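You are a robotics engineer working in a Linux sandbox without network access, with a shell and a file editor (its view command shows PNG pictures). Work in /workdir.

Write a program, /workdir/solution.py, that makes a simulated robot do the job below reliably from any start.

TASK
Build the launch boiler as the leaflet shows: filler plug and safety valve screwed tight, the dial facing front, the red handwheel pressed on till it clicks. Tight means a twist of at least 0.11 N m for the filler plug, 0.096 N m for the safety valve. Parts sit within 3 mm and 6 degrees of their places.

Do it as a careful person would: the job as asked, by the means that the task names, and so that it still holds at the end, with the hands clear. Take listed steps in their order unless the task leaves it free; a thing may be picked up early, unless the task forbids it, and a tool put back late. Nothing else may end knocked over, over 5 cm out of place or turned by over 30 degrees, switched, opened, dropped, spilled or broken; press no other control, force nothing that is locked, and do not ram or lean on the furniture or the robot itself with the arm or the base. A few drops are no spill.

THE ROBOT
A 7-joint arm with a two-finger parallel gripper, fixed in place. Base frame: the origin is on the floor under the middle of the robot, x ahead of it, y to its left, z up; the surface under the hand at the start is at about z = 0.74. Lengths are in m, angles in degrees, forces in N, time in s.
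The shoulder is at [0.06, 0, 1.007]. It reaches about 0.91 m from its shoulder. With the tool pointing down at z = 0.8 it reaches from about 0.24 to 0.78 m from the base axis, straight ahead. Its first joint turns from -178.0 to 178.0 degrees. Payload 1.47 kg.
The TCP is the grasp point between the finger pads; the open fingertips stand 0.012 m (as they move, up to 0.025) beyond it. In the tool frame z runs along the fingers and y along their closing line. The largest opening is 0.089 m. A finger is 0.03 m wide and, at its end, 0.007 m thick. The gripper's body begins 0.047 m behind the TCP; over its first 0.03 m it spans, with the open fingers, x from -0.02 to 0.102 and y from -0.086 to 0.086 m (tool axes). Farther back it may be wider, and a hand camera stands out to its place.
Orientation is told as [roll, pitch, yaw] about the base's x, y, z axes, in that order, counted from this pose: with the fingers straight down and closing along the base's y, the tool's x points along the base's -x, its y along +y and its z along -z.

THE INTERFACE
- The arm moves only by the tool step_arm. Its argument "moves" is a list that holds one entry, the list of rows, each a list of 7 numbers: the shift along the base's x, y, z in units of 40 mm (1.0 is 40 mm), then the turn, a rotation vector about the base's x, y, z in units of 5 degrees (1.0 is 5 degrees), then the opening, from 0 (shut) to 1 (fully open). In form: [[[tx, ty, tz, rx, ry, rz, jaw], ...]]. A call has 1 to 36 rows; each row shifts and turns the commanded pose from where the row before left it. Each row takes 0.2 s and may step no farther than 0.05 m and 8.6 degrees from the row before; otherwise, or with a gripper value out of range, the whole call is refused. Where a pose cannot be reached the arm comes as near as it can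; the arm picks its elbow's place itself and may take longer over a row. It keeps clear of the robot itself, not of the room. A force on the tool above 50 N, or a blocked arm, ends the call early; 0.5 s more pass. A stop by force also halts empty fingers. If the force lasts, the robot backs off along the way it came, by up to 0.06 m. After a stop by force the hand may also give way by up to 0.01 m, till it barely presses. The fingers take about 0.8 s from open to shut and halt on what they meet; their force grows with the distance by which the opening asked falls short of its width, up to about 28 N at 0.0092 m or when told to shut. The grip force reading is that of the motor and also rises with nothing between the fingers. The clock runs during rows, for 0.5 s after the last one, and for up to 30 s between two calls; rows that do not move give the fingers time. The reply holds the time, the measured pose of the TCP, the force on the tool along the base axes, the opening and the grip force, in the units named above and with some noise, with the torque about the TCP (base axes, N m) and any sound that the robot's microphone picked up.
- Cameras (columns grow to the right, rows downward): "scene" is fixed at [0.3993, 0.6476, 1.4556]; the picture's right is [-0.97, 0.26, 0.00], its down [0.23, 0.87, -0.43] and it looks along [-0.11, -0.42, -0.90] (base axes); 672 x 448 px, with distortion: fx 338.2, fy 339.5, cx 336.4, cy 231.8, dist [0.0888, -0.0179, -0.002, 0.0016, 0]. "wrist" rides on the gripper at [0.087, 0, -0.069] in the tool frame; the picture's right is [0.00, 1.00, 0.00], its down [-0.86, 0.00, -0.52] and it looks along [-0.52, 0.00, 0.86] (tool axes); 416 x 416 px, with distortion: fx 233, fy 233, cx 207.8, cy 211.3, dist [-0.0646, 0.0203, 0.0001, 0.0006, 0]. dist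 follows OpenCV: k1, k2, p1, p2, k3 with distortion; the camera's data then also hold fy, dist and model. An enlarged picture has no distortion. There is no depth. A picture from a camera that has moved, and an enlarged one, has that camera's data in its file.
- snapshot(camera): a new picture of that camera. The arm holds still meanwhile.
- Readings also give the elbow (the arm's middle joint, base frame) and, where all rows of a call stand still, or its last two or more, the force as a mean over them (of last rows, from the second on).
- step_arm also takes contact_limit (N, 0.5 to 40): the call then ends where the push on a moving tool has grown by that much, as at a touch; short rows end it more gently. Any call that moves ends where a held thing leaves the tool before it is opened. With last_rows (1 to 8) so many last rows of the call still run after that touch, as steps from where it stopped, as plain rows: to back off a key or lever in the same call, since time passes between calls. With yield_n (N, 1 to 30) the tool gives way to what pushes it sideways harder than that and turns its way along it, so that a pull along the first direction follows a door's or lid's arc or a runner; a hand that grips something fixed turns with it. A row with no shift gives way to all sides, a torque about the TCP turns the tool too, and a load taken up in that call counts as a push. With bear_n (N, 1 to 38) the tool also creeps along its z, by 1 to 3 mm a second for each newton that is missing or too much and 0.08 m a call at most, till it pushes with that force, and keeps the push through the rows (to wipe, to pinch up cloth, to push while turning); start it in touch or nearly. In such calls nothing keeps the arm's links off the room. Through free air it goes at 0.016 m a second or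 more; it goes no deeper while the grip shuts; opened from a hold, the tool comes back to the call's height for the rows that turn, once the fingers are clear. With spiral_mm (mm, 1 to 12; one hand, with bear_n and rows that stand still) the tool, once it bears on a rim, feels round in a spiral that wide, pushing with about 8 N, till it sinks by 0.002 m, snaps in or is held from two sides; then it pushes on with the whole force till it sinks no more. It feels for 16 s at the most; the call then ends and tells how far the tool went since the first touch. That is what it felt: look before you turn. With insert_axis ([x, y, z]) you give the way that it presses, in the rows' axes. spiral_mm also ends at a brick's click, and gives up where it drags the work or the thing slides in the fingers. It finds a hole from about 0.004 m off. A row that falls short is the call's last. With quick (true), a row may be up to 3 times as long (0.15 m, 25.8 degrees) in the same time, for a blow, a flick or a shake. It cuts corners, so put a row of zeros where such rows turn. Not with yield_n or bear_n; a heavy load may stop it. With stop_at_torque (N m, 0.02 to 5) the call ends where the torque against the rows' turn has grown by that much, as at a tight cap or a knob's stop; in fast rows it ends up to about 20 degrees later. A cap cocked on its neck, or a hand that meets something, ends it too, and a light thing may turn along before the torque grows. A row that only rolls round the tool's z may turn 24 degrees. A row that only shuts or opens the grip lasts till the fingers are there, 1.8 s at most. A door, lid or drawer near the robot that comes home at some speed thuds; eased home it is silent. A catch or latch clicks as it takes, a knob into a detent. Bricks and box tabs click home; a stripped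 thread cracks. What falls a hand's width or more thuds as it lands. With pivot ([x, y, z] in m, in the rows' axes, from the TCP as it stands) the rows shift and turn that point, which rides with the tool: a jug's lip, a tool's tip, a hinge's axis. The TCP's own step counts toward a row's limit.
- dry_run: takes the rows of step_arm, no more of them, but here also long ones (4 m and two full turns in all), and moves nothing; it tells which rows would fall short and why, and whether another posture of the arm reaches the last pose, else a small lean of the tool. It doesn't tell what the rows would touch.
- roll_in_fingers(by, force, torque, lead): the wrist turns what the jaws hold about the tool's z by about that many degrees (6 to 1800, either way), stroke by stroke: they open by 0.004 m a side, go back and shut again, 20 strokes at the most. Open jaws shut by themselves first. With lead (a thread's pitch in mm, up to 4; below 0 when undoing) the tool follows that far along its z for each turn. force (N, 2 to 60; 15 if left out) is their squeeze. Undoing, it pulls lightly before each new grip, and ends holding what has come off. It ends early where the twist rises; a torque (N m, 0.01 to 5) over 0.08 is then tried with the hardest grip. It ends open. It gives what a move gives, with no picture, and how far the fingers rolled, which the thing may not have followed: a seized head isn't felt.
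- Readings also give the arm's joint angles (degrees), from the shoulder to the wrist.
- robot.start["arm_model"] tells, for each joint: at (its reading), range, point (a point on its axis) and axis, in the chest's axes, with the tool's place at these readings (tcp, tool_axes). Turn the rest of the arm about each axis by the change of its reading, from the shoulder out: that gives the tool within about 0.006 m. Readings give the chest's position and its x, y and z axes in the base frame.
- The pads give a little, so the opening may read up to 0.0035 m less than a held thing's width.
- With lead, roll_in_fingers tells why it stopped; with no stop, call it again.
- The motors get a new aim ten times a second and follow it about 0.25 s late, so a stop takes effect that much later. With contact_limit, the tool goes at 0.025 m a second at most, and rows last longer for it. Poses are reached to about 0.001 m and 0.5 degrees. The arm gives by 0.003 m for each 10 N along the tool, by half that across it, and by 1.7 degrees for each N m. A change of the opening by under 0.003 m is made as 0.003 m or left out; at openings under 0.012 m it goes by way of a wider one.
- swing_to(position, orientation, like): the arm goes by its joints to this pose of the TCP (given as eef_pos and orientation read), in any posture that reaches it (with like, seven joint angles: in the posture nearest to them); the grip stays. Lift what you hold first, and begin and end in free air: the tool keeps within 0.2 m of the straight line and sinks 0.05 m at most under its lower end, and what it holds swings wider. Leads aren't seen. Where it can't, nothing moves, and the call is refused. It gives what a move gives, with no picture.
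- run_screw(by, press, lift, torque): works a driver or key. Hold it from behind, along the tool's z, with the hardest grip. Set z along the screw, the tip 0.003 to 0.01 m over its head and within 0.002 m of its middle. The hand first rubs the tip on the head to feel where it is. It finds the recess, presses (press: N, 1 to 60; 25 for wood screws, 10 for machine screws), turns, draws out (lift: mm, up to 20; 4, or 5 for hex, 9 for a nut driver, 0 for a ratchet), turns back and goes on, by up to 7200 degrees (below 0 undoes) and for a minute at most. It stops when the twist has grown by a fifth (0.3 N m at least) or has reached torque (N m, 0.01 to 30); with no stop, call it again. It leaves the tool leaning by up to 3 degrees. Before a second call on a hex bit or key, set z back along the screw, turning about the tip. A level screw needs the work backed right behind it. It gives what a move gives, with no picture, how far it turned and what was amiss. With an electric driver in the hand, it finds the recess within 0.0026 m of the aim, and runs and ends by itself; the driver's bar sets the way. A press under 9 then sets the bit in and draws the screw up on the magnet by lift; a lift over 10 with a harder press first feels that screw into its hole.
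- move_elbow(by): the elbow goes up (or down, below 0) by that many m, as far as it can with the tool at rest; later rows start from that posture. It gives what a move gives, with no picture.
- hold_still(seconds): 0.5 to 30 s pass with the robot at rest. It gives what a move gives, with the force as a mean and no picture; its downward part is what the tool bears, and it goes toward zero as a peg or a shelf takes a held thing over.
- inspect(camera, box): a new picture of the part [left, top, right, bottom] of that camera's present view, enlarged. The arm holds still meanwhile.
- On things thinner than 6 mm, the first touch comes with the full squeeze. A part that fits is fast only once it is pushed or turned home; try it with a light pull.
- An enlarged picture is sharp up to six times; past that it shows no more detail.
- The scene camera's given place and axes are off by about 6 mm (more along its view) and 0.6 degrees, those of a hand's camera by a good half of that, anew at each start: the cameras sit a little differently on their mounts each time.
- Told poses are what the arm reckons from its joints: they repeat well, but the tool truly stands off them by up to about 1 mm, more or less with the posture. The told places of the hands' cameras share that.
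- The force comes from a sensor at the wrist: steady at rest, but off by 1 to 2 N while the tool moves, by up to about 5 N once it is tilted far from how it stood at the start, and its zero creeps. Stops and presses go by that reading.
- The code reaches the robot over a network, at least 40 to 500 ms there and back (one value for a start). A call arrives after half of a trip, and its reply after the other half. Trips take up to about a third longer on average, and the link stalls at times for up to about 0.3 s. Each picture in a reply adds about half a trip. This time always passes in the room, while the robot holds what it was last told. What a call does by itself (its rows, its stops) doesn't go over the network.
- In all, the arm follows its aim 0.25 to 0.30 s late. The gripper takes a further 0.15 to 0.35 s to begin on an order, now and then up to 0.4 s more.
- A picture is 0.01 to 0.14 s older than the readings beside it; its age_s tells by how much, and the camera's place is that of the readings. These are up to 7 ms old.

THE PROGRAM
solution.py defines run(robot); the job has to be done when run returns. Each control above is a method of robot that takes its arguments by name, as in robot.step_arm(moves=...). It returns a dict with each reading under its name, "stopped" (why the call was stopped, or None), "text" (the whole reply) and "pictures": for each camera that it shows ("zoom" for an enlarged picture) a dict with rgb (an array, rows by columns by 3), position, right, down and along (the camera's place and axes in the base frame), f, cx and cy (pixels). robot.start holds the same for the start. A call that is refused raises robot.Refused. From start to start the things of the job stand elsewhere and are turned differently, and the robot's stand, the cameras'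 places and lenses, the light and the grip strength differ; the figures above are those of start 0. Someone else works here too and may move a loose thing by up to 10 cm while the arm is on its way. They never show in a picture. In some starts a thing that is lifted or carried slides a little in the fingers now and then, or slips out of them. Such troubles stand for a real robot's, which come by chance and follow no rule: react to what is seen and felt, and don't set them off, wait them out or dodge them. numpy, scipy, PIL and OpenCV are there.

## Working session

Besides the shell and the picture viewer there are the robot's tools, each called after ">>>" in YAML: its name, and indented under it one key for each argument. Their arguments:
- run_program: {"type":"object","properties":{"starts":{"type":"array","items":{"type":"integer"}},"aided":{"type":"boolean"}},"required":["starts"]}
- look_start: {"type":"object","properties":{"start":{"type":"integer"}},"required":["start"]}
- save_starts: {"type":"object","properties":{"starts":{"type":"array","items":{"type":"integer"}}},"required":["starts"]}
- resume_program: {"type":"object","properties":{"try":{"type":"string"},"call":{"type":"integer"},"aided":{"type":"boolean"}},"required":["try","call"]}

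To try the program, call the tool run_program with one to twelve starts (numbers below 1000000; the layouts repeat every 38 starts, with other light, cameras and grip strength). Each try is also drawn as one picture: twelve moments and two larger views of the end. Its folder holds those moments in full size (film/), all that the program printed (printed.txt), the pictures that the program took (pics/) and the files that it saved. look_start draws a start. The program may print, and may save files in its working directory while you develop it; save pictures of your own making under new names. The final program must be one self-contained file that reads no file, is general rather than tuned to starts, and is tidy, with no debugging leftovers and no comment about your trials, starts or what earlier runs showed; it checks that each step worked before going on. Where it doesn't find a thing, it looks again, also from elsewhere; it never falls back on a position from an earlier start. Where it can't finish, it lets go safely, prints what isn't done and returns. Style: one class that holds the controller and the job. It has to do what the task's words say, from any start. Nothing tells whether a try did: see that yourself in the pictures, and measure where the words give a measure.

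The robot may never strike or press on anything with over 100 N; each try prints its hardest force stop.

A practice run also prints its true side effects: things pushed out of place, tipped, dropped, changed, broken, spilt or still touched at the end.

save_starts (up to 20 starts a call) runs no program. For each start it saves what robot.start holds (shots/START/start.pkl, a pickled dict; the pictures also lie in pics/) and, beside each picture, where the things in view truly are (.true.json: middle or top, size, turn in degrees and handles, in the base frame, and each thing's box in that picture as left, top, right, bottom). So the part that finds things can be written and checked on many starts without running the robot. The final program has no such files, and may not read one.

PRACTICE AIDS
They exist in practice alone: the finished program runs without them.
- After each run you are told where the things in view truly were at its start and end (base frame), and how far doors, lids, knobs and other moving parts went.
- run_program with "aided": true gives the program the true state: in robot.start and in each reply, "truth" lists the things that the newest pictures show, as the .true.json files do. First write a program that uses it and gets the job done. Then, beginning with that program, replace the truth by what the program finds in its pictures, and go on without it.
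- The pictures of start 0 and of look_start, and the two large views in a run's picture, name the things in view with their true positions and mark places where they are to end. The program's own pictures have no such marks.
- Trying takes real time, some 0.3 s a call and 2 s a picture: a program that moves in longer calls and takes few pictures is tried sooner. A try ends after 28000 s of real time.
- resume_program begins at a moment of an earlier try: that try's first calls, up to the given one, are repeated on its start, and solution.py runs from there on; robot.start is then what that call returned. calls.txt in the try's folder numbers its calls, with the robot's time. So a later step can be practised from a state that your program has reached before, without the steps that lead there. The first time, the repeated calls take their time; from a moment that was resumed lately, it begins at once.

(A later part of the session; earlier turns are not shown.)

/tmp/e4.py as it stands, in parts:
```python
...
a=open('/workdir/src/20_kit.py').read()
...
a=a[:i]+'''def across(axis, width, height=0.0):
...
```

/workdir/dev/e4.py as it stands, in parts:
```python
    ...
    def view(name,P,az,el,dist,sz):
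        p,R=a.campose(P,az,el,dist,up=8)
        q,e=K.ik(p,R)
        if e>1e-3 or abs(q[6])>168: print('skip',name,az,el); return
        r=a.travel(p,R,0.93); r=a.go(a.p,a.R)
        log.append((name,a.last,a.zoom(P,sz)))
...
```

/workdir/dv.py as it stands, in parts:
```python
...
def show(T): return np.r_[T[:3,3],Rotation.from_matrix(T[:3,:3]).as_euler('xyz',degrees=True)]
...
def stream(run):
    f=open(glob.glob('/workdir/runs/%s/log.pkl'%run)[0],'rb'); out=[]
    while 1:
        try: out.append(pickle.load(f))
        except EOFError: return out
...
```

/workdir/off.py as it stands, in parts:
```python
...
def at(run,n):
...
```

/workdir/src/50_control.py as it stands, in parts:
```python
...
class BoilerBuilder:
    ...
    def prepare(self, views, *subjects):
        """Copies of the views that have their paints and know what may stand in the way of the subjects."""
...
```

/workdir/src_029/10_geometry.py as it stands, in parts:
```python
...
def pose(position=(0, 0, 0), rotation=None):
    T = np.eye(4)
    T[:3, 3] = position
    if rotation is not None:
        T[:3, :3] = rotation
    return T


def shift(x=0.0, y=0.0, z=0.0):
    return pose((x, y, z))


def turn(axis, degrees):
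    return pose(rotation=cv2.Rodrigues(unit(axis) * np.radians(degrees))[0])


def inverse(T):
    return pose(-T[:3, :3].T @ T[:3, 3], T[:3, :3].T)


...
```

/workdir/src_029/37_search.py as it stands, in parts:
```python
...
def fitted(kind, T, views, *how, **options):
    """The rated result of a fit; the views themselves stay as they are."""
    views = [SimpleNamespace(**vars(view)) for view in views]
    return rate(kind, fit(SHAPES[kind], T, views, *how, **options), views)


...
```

```bash
cd /workdir; awk '/== done wheel/{f=1} f' runs/030_start234/log.txt | grep -v "assembly\|hover\|heard" | cut -c1-260 | head -110
```

```text
[1422 2655s p263] == done wheel cpu 421 rss 337
[1431 2673s p266] located separator (-310.8 28.4 -0.1 | 0.4 8.6 39.3) s0.84 i0.90 o0.04 moved 0.5
[1431 2673s p266] plan separator final cost 0.9 pitch 0 w36 open 49/49 tip [ 0.  0. 31.] lean 0 0
[1444 2703s p267] grip w35.7 of 36.0 27.9 [-0.3  0.7  0. ] [0.2 0.1]
[1450 2717s p268] pitch? s0.93 vs 0.87 (-1.0 0.1 0.1 | 0.0 0.4 0.0)
[1450 2717s p268] in hand s0.87 (-0.5 0.1 -0.1 | 0.1 -0.0 0.0)
[1465 2738s p269] lower -0.2,0.0,18.2:0.0,0.0,0.0 0.1,-0.1,15.5:-0.4,0.2,0.2 -0.1,-0.3,12.0:0.0,0.2,0.5 0.1,-0.1,9.5:-0.3,0.0,0.5 0.4,0.1,7.0:0.1,0.0,0.3 0.3,-0.2,5.6:-0.1,0.3,0.2 -0.7,0.3,3.3:-0.2,-0.1,0.2 -0.4,0.3,1.7:-0.2,0.1,0.4 -0.5,-0.0,0.1:0.4,0.1,2.5 -
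[1465 2738s p269] seated (0.4 0.2 0.1 | 0.1 0.1 0.1) [-0.8 -0.2  5.4]
[1474 2748s p271] sits separator s0.82 n262 best 0.82 (0.0 0.2 -0.4 | -0.2 0.3 -3.0)
[1474 2748s p271] == done separator cpu 427 rss 337
[1483 2768s p274] located separator top (302.9 -93.3 -0.4 | 0.1 131.1 53.4) s0.78 i0.93 o0.02 moved 1.6
[1483 2768s p274] plan separator top final cost 1.4 pitch 0 w16 open 29/29 tip [ 0.   0.  14.5] lean 0 0
[1491 2789s p275] grip w15.7 of 16.0 27.3 [0.  0.7 0.2] [-0.1  0.3]
[1496 2796s p276] in hand s0.87 (-0.2 -0.2 -0.2 | -0.1 0.0 -0.0)
[1511 2816s p277] lower -0.6,-0.2,19.4:0.0,0.0,0.0 -0.0,-0.0,16.4:0.0,0.6,0.6 0.2,-0.0,13.7:0.0,0.8,0.0 0.3,-0.0,10.6:-0.2,0.4,0.0 -0.4,0.4,8.6:-0.1,0.3,0.3 0.6,-0.8,6.5:-0.2,1.0,0.0 0.2,-0.1,5.2:-0.2,0.6,0.2 0.3,-0.1,2.6:-0.4,0.6,-0.2 -0.1,0.5,1.3:0.5,0.0,2.3
[1511 2816s p277] seated (0.2 -0.5 1.2 | -0.0 0.3 -0.1) [-0.4 -0.5  4.7]
[1520 2827s p279] sits separator top s0.92 n259 best 0.92 (0.4 0.2 0.2 | 0.0 0.3 4.4)
[1520 2827s p279] == done separator top cpu 434 rss 337
[1527 2836s p282] located bend (296.2 -167.3 0.4 | 0.6 126.7 -179.8) s0.89 i0.81 o0.07 moved 1.2
[1527 2836s p282] plan bend final cost 0.9 pitch 0 w6 open 19/19 tip [ 0.   0.  21.5] lean 1 0
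[1539 2860s p283] grip w5.5 of 5.8 27.1 [-0.1  0.6 -0.4] [-0.  -0.3]
[1544 2867s p283] DROP bend (247.9 -98.2 81.7 | 25.1 -90.7 -179.6)
the bend slipped out of the fingers
[1552 2872s p288] sits saddle 1 s0.76 n107 best 0.76 (0.2 0.1 -0.6 | -0.3 -0.5 -0.1)
[1553 2872s p289] sits saddle 2 s0.75 n88 best 0.76 (0.1 0.2 4.1 | -0.5 0.3 -0.2)
[1555 2872s p291] sits shield 2 s0.80 n375 best 0.80 (0.0 -0.0 0.1 | -0.0 0.0 -0.1)
[1556 2872s p292] sits barrel s0.55 n498 best 0.55 (-0.0 -0.1 -0.3 | -0.4 -0.1 0.1)
[1557 2872s p293] sits plug s0.98 n84 best 0.98 (0.1 0.2 0.5 | -0.9 -0.2 0.0)
[1558 2872s p294] sits valve s0.80 n143 best 0.80 (-0.1 0.2 0.5 | 0.1 -0.4 1.1)
[1559 2872s p295] sits dome s0.75 n66 best 0.75 (-0.2 -0.0 1.3 | -0.2 -0.9 0.4)
[1560 2872s p296] sits dial s0.85 n244 best 0.85 (0.1 0.2 0.2 | -0.5 0.6 -0.0)
[1561 2872s p297] sits wheel s0.34 n267 best 0.90 (-0.5 -0.4 2.5 | -1.6 -0.3 2.5)
[1562 2872s p298] sits separator s0.83 n90 best 0.85 (0.0 2.7 3.8 | 5.4 -1.0 -1.8)
[1563 2872s p299] sits separator top s0.89 n280 best 0.89 (-0.1 0.0 -0.2 | -0.1 -0.2 -1.6)
[1573 2892s p305] sits wheel s0.92 n185 best 0.92 (-0.2 0.7 0.9 | 2.2 0.3 2.3)
[1618 2950s p316] found bend (304.6 -99.9 7.3 | 96.0 155.0 64.8) s0.72 i0.76 o0.00
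[1626 2987s p319] located bend (303.9 -100.5 5.8 | 95.3 154.8 64.8) s0.89 i0.84 o0.00 moved 1.5
[1626 2987s p319] plan bend via cost 3.5 pitch 98 w51 open 64/64 tip [ 0.   2.8 19. ] lean 2 2
[1634 3031s p320] grip w51.6 of 51.4 28.1 [-0.2  0.8 -0.2] [ 0.4 -0.1]
[1639 3040s p321] in hand s0.88 (-0.1 0.1 1.7 | 0.0 0.0 -0.1)
[1654 3061s p321] lower 0.3,0.1,18.9:0.0,0.0,0.0 0.2,0.4,16.2:-0.2,0.4,0.5 -0.2,-0.8,13.9:0.0,0.4,-0.2 0.2,0.2,12.0:0.0,0.0,-0.1 0.1,0.1,10.9:0.3,0.3,0.2 0.2,0.1,8.6:0.3,0.2,0.2 -0.3,-0.6,7.4:-0.1,0.2,-0.1 -0.2,-0.6,6.5:-0.1,0.4,-0.6 0.6,0.4,4.1:0.1,0.5,-0.4 -
[1666 3084s p324] located bend (335.5 -83.1 6.0 | 95.3 -45.2 44.8) s0.92 i0.87 o0.00 moved 3.3
[1666 3084s p324] plan bend via cost 9.3 pitch -30 w51 open 64/64 tip [-0.   8.9  4.1] lean 65 30
[1679 3110s p325] touch down (-2.8 -0.5 1.7 | -0.2 0.2 0.0) [-0.7  1.1  0. ]
[1680 3112s p325] grip w51.6 of 51.4 27.6 [-1.1  0.9  1.1] [ 3.1 -1.7]
[1685 3122s p326] in hand s0.62 (0.0 0.9 0.2 | 0.1 -0.0 0.0)
[1698 3141s p326] lower 0.1,0.2,17.7:0.0,0.0,0.0 0.3,0.2,15.4:0.2,0.0,0.6 -1.2,0.0,13.3:-0.2,0.1,0.0 0.2,0.1,10.9:-0.6,0.4,0.6 0.3,0.1,9.7:-0.5,-0.4,0.4 0.2,-0.1,8.7:-0.1,-0.2,0.3 0.2,0.1,7.8:-0.2,0.3,0.0 0.1,0.1,6.7:-0.1,0.0,-0.5 0.0,-0.1,4.6:-0.5,0.0,0.4 0.0
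[1709 3158s p329] located bend (296.1 -167.9 0.1 | 0.7 117.4 179.8) s0.87 i0.80 o0.06 moved 8.5
[1709 3158s p329] plan bend final cost 0.9 pitch 0 w6 open 19/19 tip [ 0.   0.  21.5] lean 1 0
[1719 3179s p330] grip w5.5 of 5.8 26.6 [ 0.   1.4 -0.5] [-0.1 -0.1]
[1724 3192s p330] off by [-0.93  2.53 -6.44 -0.01  0.01  0.  ]
[1726 3194s p330] travel: None 4.3 [  38.   13.   -8.  111.    2.   56. -105.] [  31.   13.    0.  111.    0.   55. -103.]
[1732 3203s p330] off by [-0.35  3.09 -8.84 -0.02 -0.01 -0.  ]
[1734 3206s p330] travel: None 5.6 [  28.   13.    3.  111.    0.   55. -104.] [  31.   13.    0.  111.    0.   55. -103.]
[1740 3214s p330] off by [-0.59  1.47 -5.04 -0.01  0.   -0.  ]
[1742 3217s p330] travel: None 4.9 [  26.   13.    5.  111.   -1.   56. -102.] [  31.   13.    0.  111.    0.   55. -103.]
the arm did not get there: it fell short
[1746 3228s p330] off by [-0.42  3.22  8.1   0.02  0.   -0.  ]
[1749 3230s p331] in hand s0.56 (-0.0 0.3 -0.1 | -0.1 -0.0 0.1)
[1750 3232s p331] stopped: stopped in row 4: the force on the tool changed by as much as was asked; the commanded pose now lies on the row's line, as far along as the tool got [0.1 1.  0. ]
[1768 3255s p331] lower 0.4,-0.1,26.0:0.0,0.0,0.0 0.5,-0.0,25.9:0.6,-1.0,3.4 0.6,0.1,25.9:0.6,-1.0,3.6 0.6,-0.2,25.9:0.0,-0.1,3.9 0.4,0.0,25.9:1.5,-0.7,2.5 0.3,-0.1,26.0:-0.5,-0.2,5.5 -0.1,-0.0,26.0:0.9,-0.2,1.0 0.8,-0.4,25.9:-0.2,0.1,2.5 1.2,-0.4,25.8:-1.0,-0
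[1779 3268s p334] located bend (294.2 -167.0 -6.1 | 77.9 88.9 179.1) s0.37 i0.51 o0.05 moved 57.0
[1800 3305s p337] found bend (295.2 -163.2 18.2 | 109.5 87.5 177.9) s0.75 i0.83 o0.02
[1807 3330s p339] off by [ 0.42 -1.51  0.19 -0.01 -0.   -0.  ]
[1810 3333s p340] located bend (294.3 -164.1 17.1 | 109.2 87.7 177.9) s0.91 i0.90 o0.02 moved 1.7
[1810 3333s p340] plan bend via cost 3.4 pitch -105 w45 open 58/58 tip [ 0.  -0.6 37.2] lean 4 9
[1822 3382s p341] grip w44.1 of 45.2 27.4 [ 0.5  1.4 -0.3] [ 0.3 -0. ]
[1827 3390s p342] pitch? s0.81 vs 0.71 (-0.9 0.4 1.1 | 0.0 0.7 -0.2)
[1827 3390s p342] in hand s0.71 (-0.3 0.5 -0.1 | -0.0 0.0 0.1)
[1842 3411s p342] lower 0.6,-0.4,18.8:0.0,0.0,0.0 -0.2,-0.1,16.6:0.1,0.0,0.2 -0.2,-0.1,14.4:0.8,0.0,0.0 -0.1,-0.1,12.4:0.7,0.2,-0.2 -0.2,0.0,10.0:0.6,0.2,0.1 -0.0,0.0,8.9:0.4,0.2,0.5 -0.1,0.0,7.9:0.5,0.0,-0.1 0.3,-0.2,6.7:-0.1,0.1,-0.2 0.6,-0.1,5.3:0.3,0.8,0.2
[1854 3434s p345] located bend (334.9 -81.1 6.1 | 95.3 -45.3 44.7) s0.91 i0.87 o0.00 moved 3.1
[1854 3434s p345] plan bend via cost 9.7 pitch -30 w51 open 64/64 tip [-0.   8.9  4.1] lean 65 30
[1864 3456s p346] touch down (-2.7 0.4 1.6 | 0.2 0.3 -0.4) [-1.2  1.1  1.2]
[1865 3458s p346] grip w51.9 of 51.4 27.5 [-2.1 -0.4  3.2] [ 2.8 -1.5]
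[1871 3470s p347] pitch? s0.61 vs 0.55 (-0.6 -0.2 -0.6 | -0.1 1.6 -0.1)
[1871 3470s p347] in hand s0.55 (-0.1 -0.1 -0.3 | -0.1 0.0 -0.0)
[1885 3490s p347] lower 0.3,-0.2,18.1:0.0,0.0,0.0 0.3,-0.5,15.7:0.5,0.2,0.0 -0.6,0.1,13.7:-0.3,0.0,0.5 0.3,-0.5,11.4:-0.5,0.3,0.2 0.1,0.9,10.5:-0.2,-0.1,-0.3 0.3,-0.4,8.3:0.0,0.2,0.2 0.2,-0.4,7.1:-0.5,0.5,0.1 -0.8,0.5,6.2:0.1,0.2,0.5 -0.5,0.0,4.9:-0.1,0.2,0.0 
[1896 3504s p350] located bend (294.8 -166.7 -0.4 | 0.2 107.3 179.9) s0.90 i0.82 o0.05 moved 7.8
[1896 3504s p350] plan bend final cost 1.0 pitch -8 w6 open 19/19 tip [ 3.3  0.  22.9] lean 7 8
[1905 3524s p351] grip w5.5 of 5.8 27.0 [ 0.5  0.7 -0.8] [-0.3  0. ]
[1911 3533s p352] in hand s0.70 (-0.1 -0.4 -0.2 | 0.0 -0.0 0.0)
[1927 3555s p353] lower -0.4,0.7,21.8:0.0,0.0,0.0 0.0,-0.5,18.3:0.3,0.2,0.5 0.2,-0.6,15.3:-0.1,0.2,0.2 -0.6,0.0,12.2:0.2,-0.2,-0.2 0.7,-0.2,9.8:0.1,-0.8,0.2 -0.4,0.5,8.9:0.7,-0.4,0.2 -0.2,0.3,6.7:-0.1,-0.3,0.7 0.0,0.4,4.6:0.0,0.1,0.6 -0.2,0.7,2.6:0.2,-0.1,0.4 
[1927 3555s p353] seated (-0.3 -0.2 0.4 | -0.2 -0.2 0.2) [-0.8 -0.3  3.8]
[1936 3565s p355] sits bend s0.28 n174 best 0.28 (-0.1 -2.3 1.7 | -6.8 -0.6 0.0)
[1942 3581s p357] sits bend s0.40 n167 best 0.50 (2.0 0.4 3.4 | -3.2 -7.6 0.7)
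[1948 3596s p359] sits bend s0.26 n174 best 0.32 (-0.2 -2.4 1.5 | -6.7 -0.9 -0.4)
the bend does not sit in its place
[1950 3599s p359] off by [ 0.8   0.98  0.91 -0.   -0.01 -0.  ]
[1957 3605s p362] located bend (135.3 1.5 80.1 | 13.2 -6.3 178.2) s0.89 i0.78 o0.00 moved 6.1
[1957 3605s p362] plan bend final cost 1.0 pitch 8 w6 open 19/19 tip [ 0.1  0.  25.5] lean 6 8
[1969 3626s p363] grip w5.5 of 5.8 27.4 [ 0.1  0.3 -0.8] [ 0.5 -0. ]
[1974 3632s p364] pitch? s0.58 vs 0.48 (-0.0 -0.2 0.1 | 0.1 -11.1 -0.1)
[1974 3632s p364] in hand s0.48 (-0.0 -0.1 -0.1 | -0.0 -0.0 -0.1)
[1986 3649s p365] lower -0.6,-0.0,21.3:0.0,0.0,0.0 0.2,-0.1,17.8:0.1,-0.2,0.5 0.3,-0.2,14.8:0.3,0.4,0.6 -0.6,0.0,12.2:0.2,0.4,0.2 -0.1,0.2,10.2:-0.1,0.0,0.0 -0.1,0.6,8.0:-0.1,0.2,0.2 -0.1,-0.3,5.8:0.2,0.4,0.5 -0.2,-0.4,3.6:-0.2,0.6,0.5 0.4,-0.3,2.4:1.2,0.1,1.8
[1986 3649s p365] seated (-1.4 -0.4 1.4 | 0.0 -0.2 0.0) [2.  0.1 3.3]
[1995 3657s p367] sits bend s0.31 n173 best 0.32 (-2.4 -0.1 2.6 | 0.4 5.7 -0.1)
[1998 3671s p367] off by [-0.33  0.23 -1.45 -0.    0.01  0.  ]
[2003 3674s p369] sits bend s0.38 n166 best 0.50 (2.0 0.4 3.9 | -3.6 -7.9 1.0)
[2009 3677s p371] sits bend s0.41 n167 best 0.51 (2.0 0.4 3.4 | -3.5 -7.6 0.9)
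the bend does not sit in its place
[2017 3696s p374] located bend (134.0 0.9 79.7 | 14.6 -2.3 178.7) s0.92 i0.77 o0.00 moved 6.4
[2017 3696s p374] plan bend final cost 1.1 pitch 15 w6 open 19/19 tip [-0.3  0.  23.4] lean 1 15
[2026 3716s p375] grip w5.5 of 5.8 26.9 [ 0.3 -0.1 -1. ] [0.2 0.3]
[2031 3721s p376] pitch? s0.78 vs 0.65 (0.1 0.1 -0.3 | -0.2 -1.9 0.1)
[2031 3721s p376] in hand s0.78 (0.1 0.1 -0.3 | -0.2 -1.9 0.1)
[2046 3742s p377] lower 0.1,-0.7,21.2:0.0,0.0,0.0 -0.6,-0.1,18.0:-0.6,0.2,0.6 0.9,0.4,15.7:-0.1,0.1,0.2 0.1,-0.9,12.1:-0.6,0.5,0.4 -0.5,0.8,9.9:-0.2,0.4,0.3 0.1,0.0,8.6:-0.2,1.5,1.6 -0.4,1.0,7.5:-2.2,1.3,2.8 -0.9,1.0,5.3:-1.1,1.3,-0.5 -0.8,1.0,3.8:-0.4,0.5,0.3
[2046 3742s p377] seated (1.4 -0.2 0.8 | 0.4 -0.1 -0.0) [ 0.  -0.2  3.2]
[2055 3751s p379] sits bend s0.32 n173 best 0.39 (-2.3 0.2 1.9 | -1.9 5.9 -0.1)
[2058 3765s p379] off by [ 0.36 -0.86 -1.28 -0.    0.    0.  ]
[2063 3767s p381] sits bend s0.37 n167 best 0.56 (2.0 0.3 3.5 | -2.5 -7.5 0.4)
```

```bash
cd /workdir && awk '/== done dial/{f=1} f' runs/030_start235/log.txt | grep "wheel\|bend\|press\|grip w" | cut -c1-200 | head -70; ls -la --time-style=full-iso runs/030_start234/log.txt runs/030_start235/log.txt; grep "== done" runs/030_start234/log.txt | tail -5
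```

```text
[943 1767s p182] located wheel (363.8 -21.8 11.2 | 179.6 -179.7 -88.9) s0.93 i0.92 o0.03 moved 1.0
[943 1767s p182] plan wheel via cost 6.2 pitch 112 w32 open 45/45 tip [-8.2  0.  -5.2] lean 68 23
[952 1799s p183] grip w31.6 of 32.0 28.0 [-0.1 -1.  -0.5] [0.2 0.5]
[985 1860s p187] located wheel (359.3 7.5 16.5 | 86.9 90.7 31.2) s0.83 i0.89 o0.03 moved 1.8
[985 1860s p187] plan wheel final cost 4.8 pitch 60 w32 open 45/45 tip [ 1.1  0.  -6.5] lean 36 60
[993 1884s p188] grip w31.9 of 32.0 28.4 [ 0.1 -0.8 -1. ] [0.2 0.3]
[1022 1926s p192] sits wheel s0.87 n282 best 0.87 (-0.1 -0.0 -2.1 | -0.4 -0.6 -3.4)
[1035 1952s p193] press 14 [ 1.3  0.  -2.3] [-4.3  0.  13.3] False
[1036 1953s p193] press 21 [ 1.7 -0.1 -2.4] [-7.5  0.  20.9] False
[1037 1955s p193] press 28 [ 1.8 -0.1 -2.4] [-9.6 -0.6 27.9] False
[1038 1957s p193] press 36 [ 2.5  0.1 -2.3] [-12.6  -1.   36. ] False
the wheel did not click and is taken to be upside down
[1048 1976s p196] located wheel (45.7 0.7 139.7 | 0.6 50.9 -0.1) s0.91 i0.90 o0.03 moved 3.1
[1048 1976s p196] plan wheel via cost 9.7 pitch 120 w32 open 45/45 tip [ 0.2  0.  15.8] lean 60 64
[1059 2009s p197] grip w31.3 of 32.0 27.5 [-0.6 -1.2 -0.9] [ 0.5 -0. ]
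[1093 2071s p201] located wheel (359.3 -84.8 11.2 | 179.7 -157.4 85.2) s0.92 i0.92 o0.04 moved 12.3
[1093 2071s p201] plan wheel final cost 2.0 pitch 0 w32 open 45/45 tip [ 0.   0.  -0.5] lean 0 0
[1103 2095s p202] grip w31.9 of 32.0 27.8 [ 0.1 -0.8 -1.1] [-0.2  0. ]
[1135 2140s p206] sits wheel s0.93 n280 best 0.93 (0.0 0.1 0.5 | 0.2 -0.1 6.0)
[1150 2169s p207] press 14 [ 0.9  0.4 -1.1] [-4.6  0.3 14.2] False
[1151 2171s p207] press 21 [ 1.4  0.3 -1.7] [-8.  -0.2 21.3] True
[1153 2174s p207] == done wheel cpu 277 rss 314
[1171 2221s p211] grip w35.7 of 36.0 27.9 [ 0.3 -0.7 -0.8] [ 0.2 -0.3]
[1223 2314s p219] grip w15.5 of 16.0 28.0 [ 0.6 -0.9 -1.2] [-0.   0.2]
[1261 2365s p226] located bend (297.3 -164.7 -0.4 | 0.1 -118.7 -180.0) s0.87 i0.81 o0.03 moved 1.8
[1261 2365s p226] plan bend final cost 0.9 pitch 0 w6 open 19/19 tip [ 0.   0.  21.5] lean 0 0
[1269 2384s p227] grip w5.6 of 5.8 27.4 [ 0.6 -0.9 -1. ] [-0.3 -0.3]
[1274 2391s p227] DROP bend (250.1 -96.6 81.5 | 25.6 -89.7 179.7)
the bend slipped out of the fingers
[1292 2395s p241] sits wheel s0.91 n271 best 0.91 (0.2 0.1 2.0 | -0.0 -1.3 -2.7)
[1350 2468s p259] found bend (256.2 -120.7 9.2 | 89.1 105.9 -164.0) s0.82 i0.78 o0.01
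[1357 2493s p262] located bend (256.1 -119.9 7.5 | 88.1 105.6 -164.1) s0.92 i0.82 o0.01 moved 1.5
[1357 2493s p262] plan bend via cost 5.6 pitch -82 w51 open 64/64 tip [-0.  -2.   3.2] lean 10 13
[1367 2536s p263] grip w51.5 of 51.4 27.4 [ 1.1 -0.8 -0.2] [-0.1 -0.1]
[1400 2590s p267] located bend (332.9 58.1 6.8 | 95.7 -44.9 45.2) s0.93 i0.87 o0.00 moved 1.4
[1400 2590s p267] plan bend via cost 9.5 pitch -30 w51 open 64/64 tip [-0.   8.9  4.1] lean 66 30
[1414 2618s p268] grip w51.5 of 51.4 27.8 [-0.7 -0.9  2.6] [ 2.  -0.7]
the bend slipped out of the fingers
[1437 2636s p282] sits wheel s0.91 n273 best 0.91 (-0.2 -0.0 1.4 | 0.1 -0.1 5.3)
[1476 2684s p298] found bend (297.6 -165.7 -0.0 | 0.1 59.3 179.9) s0.75 i0.75 o0.03
[1483 2698s p301] located bend (297.5 -164.7 -0.3 | 0.2 -92.8 179.8) s0.90 i0.82 o0.03 moved 0.9
[1483 2698s p301] plan bend final cost 0.9 pitch 0 w6 open 19/19 tip [ 0.   0.  21.5] lean 0 0
[1494 2718s p302] grip w5.6 of 5.8 26.8 [ 0.3 -0.9 -0.7] [ 0.1 -0.3]
[1560 2812s p310] sits bend s0.92 n165 best 0.92 (0.0 0.1 0.2 | -0.3 -0.6 -0.8)
[1560 2812s p310] == done bend cpu 381 rss 314
[1578 2857s p314] grip w22.9 of 22.4 28.2 [ 0.5 -1.  -0.7] [-0.1  0. ]
[1634 2963s p322] grip w29.1 of 30.0 28.1 [ 0.5 -1.1 -0.7] [-0.1  0.2]
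[1680 3014s p340] sits wheel s0.93 n273 best 0.93 (0.2 0.2 2.0 | -0.2 -0.9 -3.1)
[1683 3014s p343] sits bend s0.92 n171 best 0.92 (0.1 -0.1 1.3 | 0.7 0.0 -0.7)
-rw-r--r-- 1 agent agent 83736 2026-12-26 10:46:37.753338575 +0000 runs/030_start234/log.txt
-rw-r--r-- 1 agent agent 38199 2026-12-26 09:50:16.819127065 +0000 runs/030_start235/log.txt
[1474 2748s p271] == done separator cpu 427 rss 337
[1520 2827s p279] == done separator top cpu 434 rss 337
[2184 3956s p405] == done bend cpu 612 rss 337
[2233 4056s p413] == done funnel cpu 617 rss 337
[2278 4131s p421] == done funnel top cpu 625 rss 337
```

```bash
cd /workdir && cat > t81.py <<'EOF'
from off import *
run=sys.argv[1]; ns=[int(a) for a in sys.argv[2:]]
S={x['n']:x for x in stream(run) if 'picture' in x}
ims=[]
for n in ns:
    im=cv2.imdecode(S[n]['picture']['rgb'],1); s=480/max(im.shape[:2]); im=cv2.resize(im,None,fx=s,fy=s)
    c=np.zeros((480,480,3),np.uint8); c[:im.shape[0],:im.shape[1]]=im; cv2.putText(c,str(n),(5,20),0,0.7,(255,255,0),2); ims.append(c)
while len(ims)%3: ims.append(ims[0]*0)
cv2.imwrite('v/a.png',np.vstack([np.hstack(ims[i:i+3]) for i in range(0,len(ims),3)])[...,::-1])
EOF
python3 t81.py 030_start234 329 330 331 332 352 353 355 357 359; grep -n "^\[17[0-9][0-9] " runs/030_start234/log.txt | cut -c1-330 | head -24; grep -n "def departure" -A4 src/10*
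```

```text
356:[1709 3158s p329] located bend (296.1 -167.9 0.1 | 0.7 117.4 179.8) s0.87 i0.80 o0.06 moved 8.5
357:[1709 3158s p329] plan bend final cost 0.9 pitch 0 w6 open 19/19 tip [ 0.   0.  21.5] lean 1 0
358:[1713 3168s p330] hover (296.1 -167.5 0.3 | 0.4 151.2 -180.0) s0.84 last 0.78
359:[1719 3179s p330] grip w5.5 of 5.8 26.6 [ 0.   1.4 -0.5] [-0.1 -0.1]
360:[1724 3192s p330] off by [-0.93  2.53 -6.44 -0.01  0.01  0.  ]
361:[1726 3194s p330] travel: None 4.3 [  38.   13.   -8.  111.    2.   56. -105.] [  31.   13.    0.  111.    0.   55. -103.]
362:[1732 3203s p330] off by [-0.35  3.09 -8.84 -0.02 -0.01 -0.  ]
363:[1734 3206s p330] travel: None 5.6 [  28.   13.    3.  111.    0.   55. -104.] [  31.   13.    0.  111.    0.   55. -103.]
364:[1740 3214s p330] off by [-0.59  1.47 -5.04 -0.01  0.   -0.  ]
365:[1742 3217s p330] travel: None 4.9 [  26.   13.    5.  111.   -1.   56. -102.] [  31.   13.    0.  111.    0.   55. -103.]
367:[1746 3228s p330] off by [-0.42  3.22  8.1   0.02  0.   -0.  ]
368:[1749 3230s p331] in hand s0.56 (-0.0 0.3 -0.1 | -0.1 -0.0 0.1)
369:[1750 3232s p331] stopped: stopped in row 4: the force on the tool changed by as much as was asked; the commanded pose now lies on the row's line, as far along as the tool got [0.1 1.  0. ]
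370:[1768 3255s p331] lower 0.4,-0.1,26.0:0.0,0.0,0.0 0.5,-0.0,25.9:0.6,-1.0,3.4 0.6,0.1,25.9:0.6,-1.0,3.6 0.6,-0.2,25.9:0.0,-0.1,3.9 0.4,0.0,25.9:1.5,-0.7,2.5 0.3,-0.1,26.0:-0.5,-0.2,5.5 -0.1,-0.0,26.0:0.9,-0.2,1.0 0.8,-0.4,25.9:-0.2,0.1,2.5 1.2,-0.4,25.8:-1.0,-0.3,3.9 0.2,-0.5,25.8:1.6,-0.5,2.0 0.6,-0.2,25.8:-0.1,-0.1,4.9 0.1,
371:[1779 3268s p334] located bend (294.2 -167.0 -6.1 | 77.9 88.9 179.1) s0.37 i0.51 o0.05 moved 57.0
79:def departure(start, T):
80-    """The step that nudges the start to T."""
81-    away = inverse(start) @ T
82-    return np.r_[away[:3, 3], np.radians(rotation_vector(away))]
83-
```

View /workdir/v/a.png

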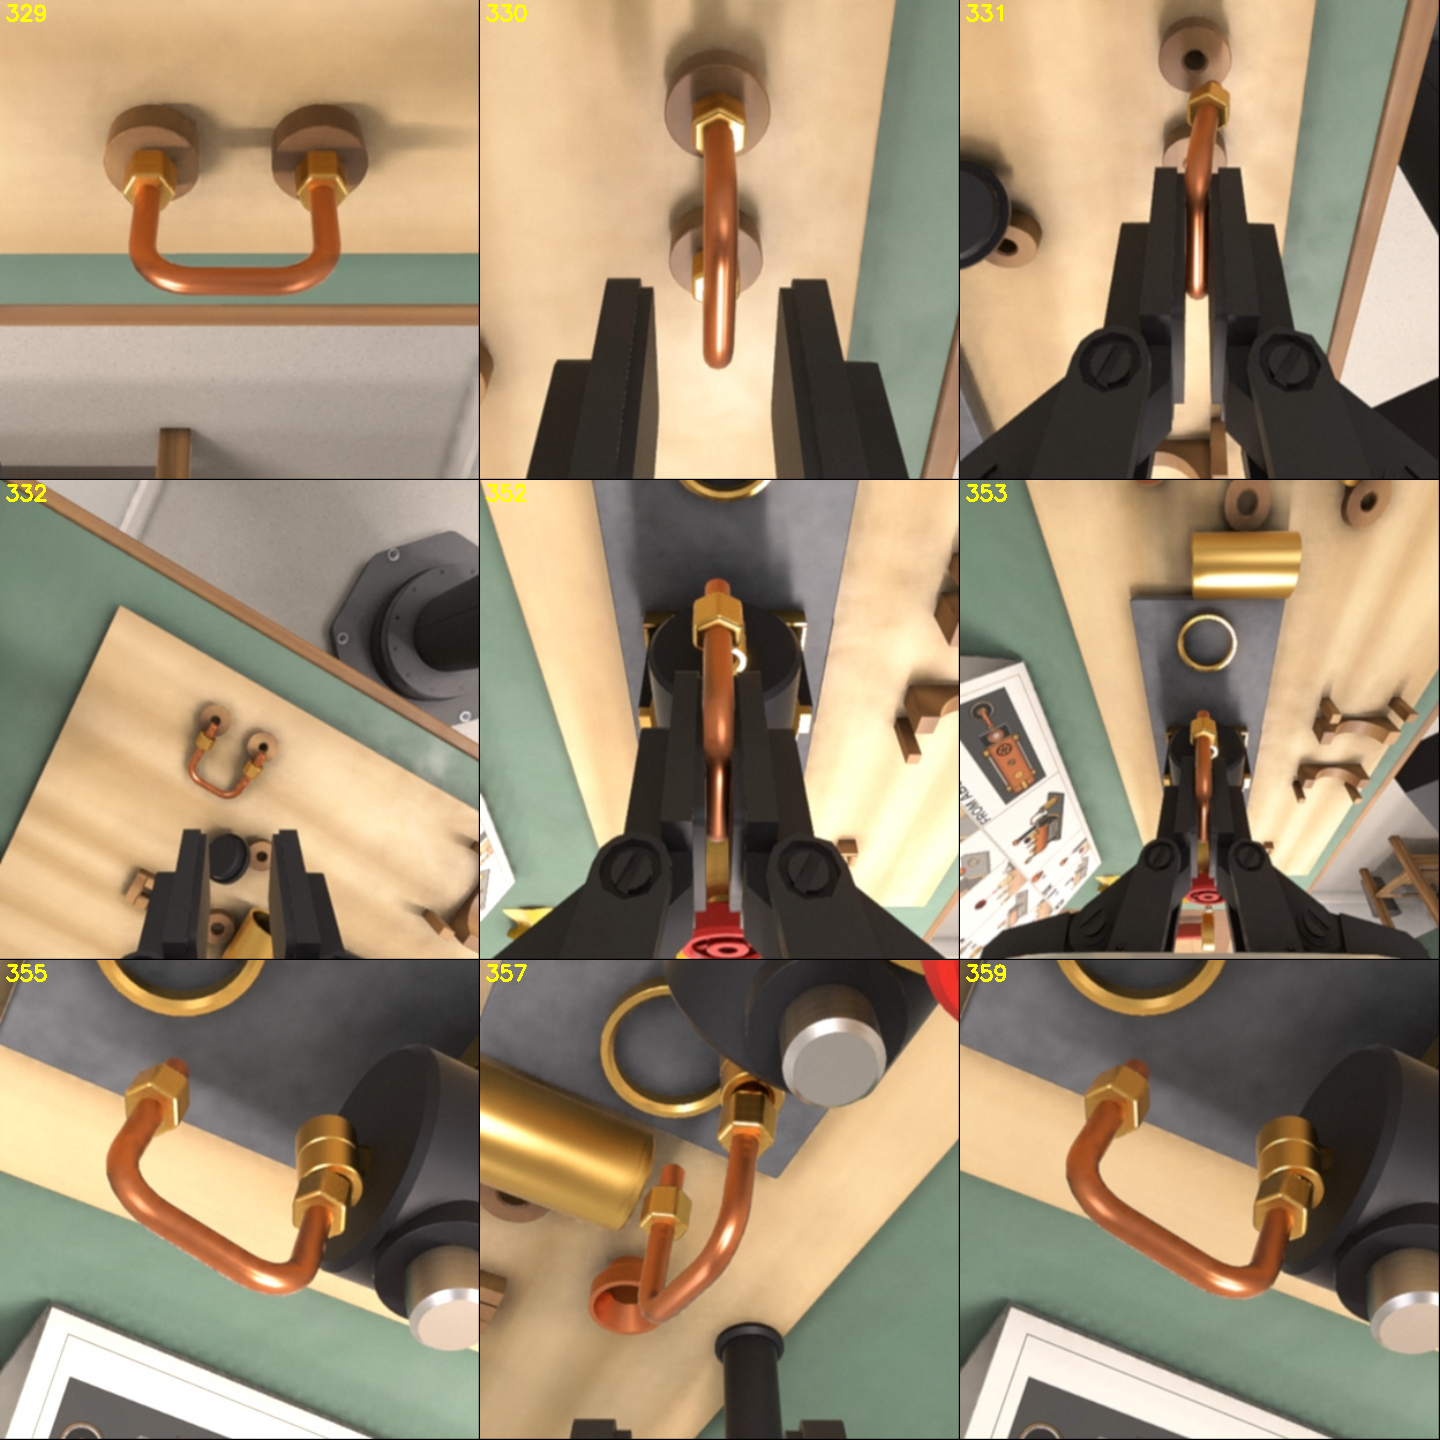

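```bash
cd /workdir && cat > t82.py <<'EOF'
from off import *
b=at('030_start234',331); p=b.held; v=b.view(331); own=b.prepare([v],p); T=b.tool@p.grip
pads=b.tool@pose(np.array([0,0,5.]))
res=[]
for z in range(0,28,3):
  for pitch in (0,-10,10,-20,20,-35,35):
    one=fitted('bend',pads@shift(z=z)@turn(Y,pitch)@inverse(pads)@T,own,(3,1.5,1,0.7,0.5),(1,0.7,2,1,5,1),pads)
    res.append((round(one.support,2),one.count,show(inverse(pads)@one.T@inverse(T)@pads)))
for r in sorted(res,key=lambda r:-r[0])[:6]: print(r)
EOF
python3 t82.py; cat runs/02[5-9]*/log.txt runs/030*/log.txt | grep "in hand" | sed 's/.*in hand s//; s/[()|]//g' | awk '{z=$4; if (z>2.5) print int(z)}' | sort -n | uniq -c; cat runs/02[5-9]*/log.txt | grep -c "in hand";  grep -H "in hand s0.[345]" runs/02[6-9]*/log.txt | cut -c6-120 | head -40
```

```text
     20 2
     15 3
      5 4
      7 5
      4 6
      1 7
      1 8
      1 9
1360
026_start190/log.txt:[552 1000s p110] in hand s0.47 (-0.2 -0.0 2.3 | 0.0 0.1 0.2)
026_start191/log.txt:[641 1404s p133] in hand s0.51 (0.3 0.1 2.3 | 0.1 -0.0 -0.1)
026_start192/log.txt:[475 827s p94] in hand s0.49 (-0.2 -0.4 0.5 | 0.1 -0.0 -0.2)
028_start219/log.txt:[546 1002s p110] in hand s0.56 (-0.0 -0.2 -0.3 | 0.0 -0.0 -0.1)
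028_start219/log.txt:[698 1400s p132] in hand s0.56 (0.0 0.2 -0.1 | 0.0 -0.0 0.0)
029_start232/log.txt:[859 1606s p162] in hand s0.55 (-0.2 -0.2 2.9 | 0.1 0.0 -0.1)Traceback (most recent call last):
  File "/workdir/t82.py", line 2, in <module>
    b=at('030_start234',331); p=b.held; v=b.view(331); own=b.prepare([v],p); T=b.tool@p.grip
  File "/workdir/off.py", line 10, in at
    S=stream(run); d=S[-1]; b=blank(d); k=next(k for k in S if k.get('n')==n)
                              ~~~~~^^^
  File "/workdir/off.py", line 5, in blank
    b=BoilerBuilder.__new__(BoilerBuilder); b.arm=arm_model(d['start']); b.things={}; b.held=None; b.clutter=np.zeros((0,3)); b.table=d['table']
                                                            ~^^^^^^^^^
KeyError: 'start'
```

```bash
cd /workdir && awk '/== done funnel top/{f=1} f' runs/030_start234/log.txt | grep -v "assembly\|hover\|heard\|sits\|lower\|off by" | cut -c1-200 | uniq -c -f3 | head -90; grep -H "^\[.*travel:" runs/02[6-9]*/log.txt | grep -v "no clear" | cut -c6-150 | head -20
```

```text
      1 [2278 4131s p421] == done funnel top cpu 625 rss 337
      1 the separator top seems to be out of its place
      1 the bend seems to be out of its place
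      1 [2325 4177s p456] gone separator top s0.13 i0.33 o0.30
      1 [2325 4177s p456] gone bend s0.20 i0.24 o0.19
      1 [2362 4246s p462] found separator top (268.0 -83.7 21.5 | 128.5 160.8 87.1) s0.64 i0.81 o0.09
      1 [2362 4246s p462] found bend (134.6 -1.7 80.7 | 15.0 -3.2 169.8) s0.72 i0.74 o0.00
      1 [2368 4292s p464] located separator top (268.7 -84.1 20.6 | 128.7 160.6 86.6) s0.84 i0.84 o0.09 moved 149.2
      1 [2368 4292s p464] plan separator top via cost 2.4 pitch 105 w38 open 51/51 tip [-9.9  0.   1.1] lean 24 15
      1 [2380 4335s p465] grip w37.7 of 38.0 28.2 [ 0.3  0.3 -0.2] [0.4 0.5]
      1 [2388 4353s p466] pitch? s0.92 vs 0.70 (1.5 0.0 0.3 | -0.0 -0.0 -0.8)
      1 [2388 4353s p466] in hand s0.92 (1.5 0.0 0.3 | -0.0 -0.0 -0.8)
      1 [2415 4396s p469] located separator top (343.0 -90.1 18.3 | 89.9 -44.9 48.2) s0.91 i0.88 o0.01 moved 2.0
      1 [2415 4396s p469] plan separator top final cost 5.5 pitch 52 w38 open 51/51 tip [-3.5  0.   0.2] lean 37 52
      1 [2427 4435s p470] grip w37.7 of 38.0 27.8 [-0.3  0.1 -0.2] [-0.5  0.1]
      1 [2429 4438s p470] travel: no clear way 211.2 [ -22.   28.   14.  109.   37.   56. -123.] 0
      1 [2433 4450s p470] travel: no clear way 307.2 [ -25.   14.   13.   91.   33.   86. -107.] 0
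      1 [2437 4460s p470] travel: no clear way 337.4 [ -26.   15.   13.   86.   32.   90. -107.] 0
      1 the arm did not get there: no clear way
      1 [2440 4471s p471] in hand s0.88 (0.5 0.0 0.6 | -0.0 0.0 0.3)
      1 [2469 4522s p474] located separator top (345.2 -88.4 18.5 | 89.9 -45.4 -150.4) s0.91 i0.87 o0.01 moved 2.2
      1 [2469 4522s p474] plan separator top final cost 5.5 pitch 45 w38 open 51/51 tip [ 1.6  0.  -2.3] lean 45 45
      1 [2481 4565s p475] grip w37.7 of 38.0 28.3 [-0.7  0.7 -0.1] [0.1 0.3]
      1 [2483 4568s p475] travel: no clear way 205.9 [ -3.  30. -11. 106.  54.  68.  46.] 0
      1 [2487 4585s p475] travel: no clear way 226.4 [   6.    8.    2.   98.   45.   84. -107.] 0
      1 [2491 4592s p475] travel: no clear way 226.9 [   6.    8.    2.   98.   45.   84. -107.] 0
      1 the arm did not get there: no clear way
      1 [2495 4605s p476] pitch? s0.72 vs 0.56 (0.6 0.1 1.5 | 0.0 0.7 -0.1)
      1 [2495 4605s p476] in hand s0.72 (0.6 0.1 1.5 | 0.0 0.7 -0.1)
      1 [2522 4650s p479] located separator top (347.1 -87.2 18.3 | 89.9 -46.0 70.9) s0.90 i0.87 o0.00 moved 2.8
      1 [2522 4650s p479] plan separator top final cost 5.7 pitch 38 w38 open 51/51 tip [ 4.5  0.  -4.1] lean 54 37
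      1 [2531 4683s p480] grip w37.7 of 38.0 27.1 [-0.7  0.9 -0.3] [-0.2 -0.2]
      1 [2533 4686s p480] travel: no clear way 214.7 [ -22.   41.    9.   93.   43.   78. -116.] 0
      1 [2537 4701s p480] travel: no clear way 226.2 [ 14.  40.  -0.  46.  29. 120.  52.] 0
      1 [2542 4708s p480] travel: no clear way 227.1 [ 14.  40.   1.  45.  28. 120.  53.] 0
      1 the arm did not get there: no clear way
      1 [2545 4717s p481] in hand s0.82 (0.4 0.1 3.0 | -0.0 -0.0 0.1)
      1 [2567 4751s p482] gone separator top s0.09 i0.08 o0.18
      1 [2584 4785s p485] found separator top (338.3 -66.9 0.6 | 0.7 -57.8 50.9) s0.68 i0.87 o0.03
      1 [2592 4806s p488] located separator top (337.6 -68.4 -0.4 | 0.2 80.8 49.3) s0.76 i0.93 o0.01 moved 1.9
      1 [2592 4806s p488] plan separator top final cost 3.7 pitch 0 w38 open 51/51 tip [-12.   0.   6.] lean 0 0
      1 [2602 4852s p489] grip w37.7 of 38.0 28.0 [-0.4  0.9  0.2] [0.1 0. ]
      1 [2604 4855s p489] travel: no clear way 203.8 [ 27.  25. -21. 111.  12.  46. 114.] 0
      1 [2608 4867s p489] travel: no clear way 211.3 [32. 12. -4. 84.  1. 84. 27.] 0
      1 [2612 4874s p489] travel: no clear way 210.6 [31. 12. -4. 84.  1. 84. 27.] 0
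      1 the arm did not get there: no clear way
      1 [2615 4883s p490] pitch? s0.93 vs 0.77 (-0.6 0.2 2.6 | -0.1 -3.4 0.0)
      1 [2615 4883s p490] in hand s0.93 (-0.6 0.2 2.6 | -0.1 -3.4 0.0)
      1 [2641 4925s p493] located separator top (339.2 -68.4 -0.2 | 0.1 84.4 111.0) s0.77 i0.93 o0.01 moved 1.9
      1 [2641 4925s p493] plan separator top final cost 3.8 pitch 8 w38 open 51/51 tip [1.1 0.  5.8] lean 7 7
      1 [2651 4972s p494] grip w37.7 of 38.0 27.4 [-0.9 -0.1 -0.4] [0.1 0.4]
      1 [2653 4974s p494] travel: no clear way 200.3 [ 22.  23. -17. 116.  19.  39. 121.] 0
      1 [2657 4986s p494] travel: no clear way 211.2 [28. 14. -4. 80.  7. 90. 54.] 0
      1 [2661 4992s p494] travel: no clear way 210.4 [28. 14. -4. 80.  7. 90. 54.] 0
      1 the arm did not get there: no clear way
      1 stopped in row 24: the held thing left the tool; the commanded pose is now the measured one
      1 [2663 5001s p494] stopped: stopped in row 24: the held thing left the tool; the commanded pose is now the measured one [-1.2  0.  -0.4]
      1 the separator top slipped out of the fingers
      1 the separator seems to be out of its place
      1 [2707 5048s p525] gone separator s0.18 i0.16 o0.31
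      1 [2727 5077s p528] found separator (205.4 10.8 17.3 | 91.6 -89.9 -1.2) s0.74 i0.95 o0.02
      1 [2727 5077s p528] found separator top (347.4 -72.3 0.5 | 1.3 -113.0 43.7) s0.57 i0.86 o0.04
      1 [2732 5097s p530] located separator (203.9 9.2 17.8 | 90.8 -89.8 -0.4) s0.80 i0.91 o0.13 moved 60.3
      1 [2732 5097s p530] plan separator final cost 6.5 pitch 52 w36 open 49/49 tip [ 1.6 -0.  43.5] lean 41 52
      1 [2744 5134s p531] grip w35.7 of 36.0 27.4 [-1.3 -0.1 -0.9] [-0.6  0.2]
      1 [2746 5137s p531] travel: no clear way 128.8 [  53.   13.  -40.  136.   87.   37. -100.] 0
      1 [2750 5151s p531] travel: no clear way 238.9 [ 5.  9.  1. 99. 51. 87. 69.] 0
      1 [2754 5158s p531] travel: no clear way 238.5 [ 4.  9.  1. 99. 51. 87. 69.] 0
      1 the arm did not get there: no clear way
      1 [2757 5167s p532] in hand s0.89 (0.1 0.0 2.3 | 0.0 0.0 -0.6)
      1 [2783 5209s p535] located separator (205.7 9.9 17.9 | 89.8 -89.3 1.3) s0.90 i0.88 o0.02 moved 2.7
      1 [2783 5209s p535] plan separator final cost 6.7 pitch 60 w36 open 49/49 tip [-0.1  0.  48.2] lean 33 60
      1 [2796 5252s p536] grip w35.7 of 36.0 27.9 [-1.9  0.9 -0.8] [0.2 0.4]
      1 [2799 5256s p536] travel: no clear way 120.2 [  3.  11.  12. 134.  60.  29. 100.] 0
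      1 [2803 5275s p536] travel: no clear way 235.9 [   3.   23.    1.   83.   52.  104. -118.] 0
      1 [2807 5282s p536] travel: no clear way 236.3 [   2.   23.    1.   83.   52.  103. -118.] 0
      1 the arm did not get there: no clear way
      1 [2811 5300s p537] pitch? s0.92 vs 0.67 (-0.2 0.1 -1.0 | 0.0 0.5 -0.4)
      1 [2811 5300s p537] in hand s0.92 (-0.2 0.1 -1.0 | 0.0 0.5 -0.4)
      1 [2840 5342s p540] located separator (207.0 10.7 18.1 | 89.9 -89.0 1.2) s0.90 i0.92 o0.03 moved 1.6
      1 [2840 5342s p540] plan separator via cost 6.3 pitch 68 w36 open 49/49 tip [-2.6 -0.  52.6] lean 27 55
      1 [2852 5392s p541] grip w35.7 of 36.0 28.0 [-2.2  1.9  0.1] [-0.6  0.3]
      1 [2857 5402s p542] pitch? s0.83 vs 0.74 (-1.3 0.0 0.2 | 0.4 2.7 -0.1)
      1 [2857 5402s p542] in hand s0.74 (-0.1 -0.2 0.2 | 0.1 0.0 -0.0)
      1 [2885 5444s p545] located separator (184.8 -134.1 -0.1 | 0.2 136.4 47.2) s0.92 i0.92 o0.05 moved 7.8
      1 [2885 5444s p545] plan separator final cost 1.6 pitch 22 w36 open 49/49 tip [ 0.2  0.  31.6] lean 22 22
      1 [2898 5478s p546] grip w35.7 of 36.0 27.9 [-0.4  0.3 -0.5] [-0.2  0.5]
      1 [2900 5481s p546] travel: no clear way 156.4 [ 35.  -1. -25. 142.  33.  42.  71.] 0
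      1 [2904 5492s p546] travel: no clear way 241.6 [ 27.  45.  -4.  30.   8. 127.  12.] 0
      1 [2908 5496s p546] travel: no clear way 241.9 [ 27.  45.  -4.  30.   8. 127.  12.] 0
```

```bash
cd /workdir && sed -i "s/S=stream(run); d=S\[-1\]; b=blank(d); k=/S=stream(run); d=[x for x in S if 'start' in x][-1]; b=blank(d); k=/" off.py && python3 t82.py; sed -n '/^\[17[12][0-9] /p' runs/030_start234/log.txt | cut -c1-200; sed -n 1712,1728p runs/030_start234/calls.txt | cut -c1-200
```

```text
(np.float32(0.66), 46, array([  0.28,   0.43,  21.1 ,  -0.23, -34.29,   0.11]))
(np.float32(0.65), 55, array([ -0.04,   0.33,  -0.06,  -0.03, -35.33,   0.11]))
(np.float32(0.65), 63, array([  0.03,   0.27,   3.02,   0.08, -34.86,  -0.12]))
(np.float32(0.63), 59, array([  0.06,   0.31,   9.06,  -0.11, -34.72,   0.18]))
(np.float32(0.61), 88, array([  0.  ,   0.34,   0.02,  -0.09, -20.  ,   0.15]))
(np.float32(0.61), 85, array([  0.03,   0.35,   3.05,  -0.27, -19.78,   0.28]))
[1713 3168s p330] hover (296.1 -167.5 0.3 | 0.4 151.2 -180.0) s0.84 last 0.78
[1719 3179s p330] grip w5.5 of 5.8 26.6 [ 0.   1.4 -0.5] [-0.1 -0.1]
[1724 3192s p330] off by [-0.93  2.53 -6.44 -0.01  0.01  0.  ]
[1726 3194s p330] travel: None 4.3 [  38.   13.   -8.  111.    2.   56. -105.] [  31.   13.    0.  111.    0.   55. -103.]
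1712 3168.3 s step_arm
1713 3168.4 s inspect
1714 3170.0 s step_arm
1715 3172.4 s step_arm
1716 3174.5 s step_arm
1717 3175.7 s step_arm
1718 3176.9 s step_arm
1719 3178.8 s step_arm
1720 3180.4 s step_arm
1721 3181.7 s step_arm
1722 3182.2 s dry_run
1723 3190.0 s step_arm
1724 3192.2 s step_arm
1725 3193.4 s step_arm
1726 3194.5 s step_arm
1727 3194.6 s dry_run
1728 3196.6 s step_arm
```

```bash
cd /workdir && python3 t81.py 030_start234 320 321 322 324 325 326 327 328 331; sed -n 1679,1745p runs/030_start234/calls.txt | awk '{printf "%s:%s:%s ", $1,$2,$4}'; ls runs/030_start234 runs/030_start234/film
```

```text
1679:3109.7:step_arm 1680:3111.5:step_arm 1681:3113.1:step_arm 1682:3114.4:step_arm 1683:3114.7:dry_run 1684:3122.3:step_arm 1685:3122.4:inspect 1686:3125.3:step_arm 1687:3126.6:step_arm 1688:3128.0:step_arm 1689:3129.5:step_arm 1690:3130.9:step_arm 1691:3132.1:step_arm 1692:3133.4:step_arm 1693:3134.6:step_arm 1694:3135.8:step_arm 1695:3137.1:step_arm 1696:3138.3:step_arm 1697:3139.5:step_arm 1698:3140.8:step_arm 1699:3142.0:step_arm 1700:3143.8:step_arm 1701:3145.3:step_arm 1702:3146.7:step_arm 1703:3146.9:dry_run 1704:3152.1:step_arm 1705:3152.2:inspect 1706:3152.4:inspect 1707:3152.7:dry_run 1708:3157.9:step_arm 1709:3158.0:inspect 1710:3162.8:step_arm 1711:3162.9:dry_run 1712:3168.3:step_arm 1713:3168.4:inspect 1714:3170.0:step_arm 1715:3172.4:step_arm 1716:3174.5:step_arm 1717:3175.7:step_arm 1718:3176.9:step_arm 1719:3178.8:step_arm 1720:3180.4:step_arm 1721:3181.7:step_arm 1722:3182.2:dry_run 1723:3190.0:step_arm 1724:3192.2:step_arm 1725:3193.4:step_arm 1726:3194.5:step_arm 1727:3194.6:dry_run 1728:3196.6:step_arm 1729:3198.4:step_arm 1730:3199.5:swing_to 1731:3199.6:dry_run 1732:3203.3:step_arm 1733:3204.5:step_arm 1734:3205.5:step_arm 1735:3205.6:dry_run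 1736:3207.9:step_arm 1737:3209.7:step_arm 1738:3210.6:swing_to 1739:3210.8:dry_run 1740:3214.4:step_arm 1741:3215.7:step_arm 1742:3216.7:step_arm 1743:3217.9:step_arm 1744:3218.2:dry_run 1745:3226.1:step_arm runs/030_start234:
calls.txt
film
film.png
log.pkl
log.txt
pics
printed.txt
solution.py

runs/030_start234/film:
00_0s.png
01_104s.png
02_323s.png
03_651s.png
04_1230s.png
05_1722s.png
06_2618s.png
07_3581s.png
08_4418s.png
09_5179s.png
10_6370s.png
11_7197s.png
```

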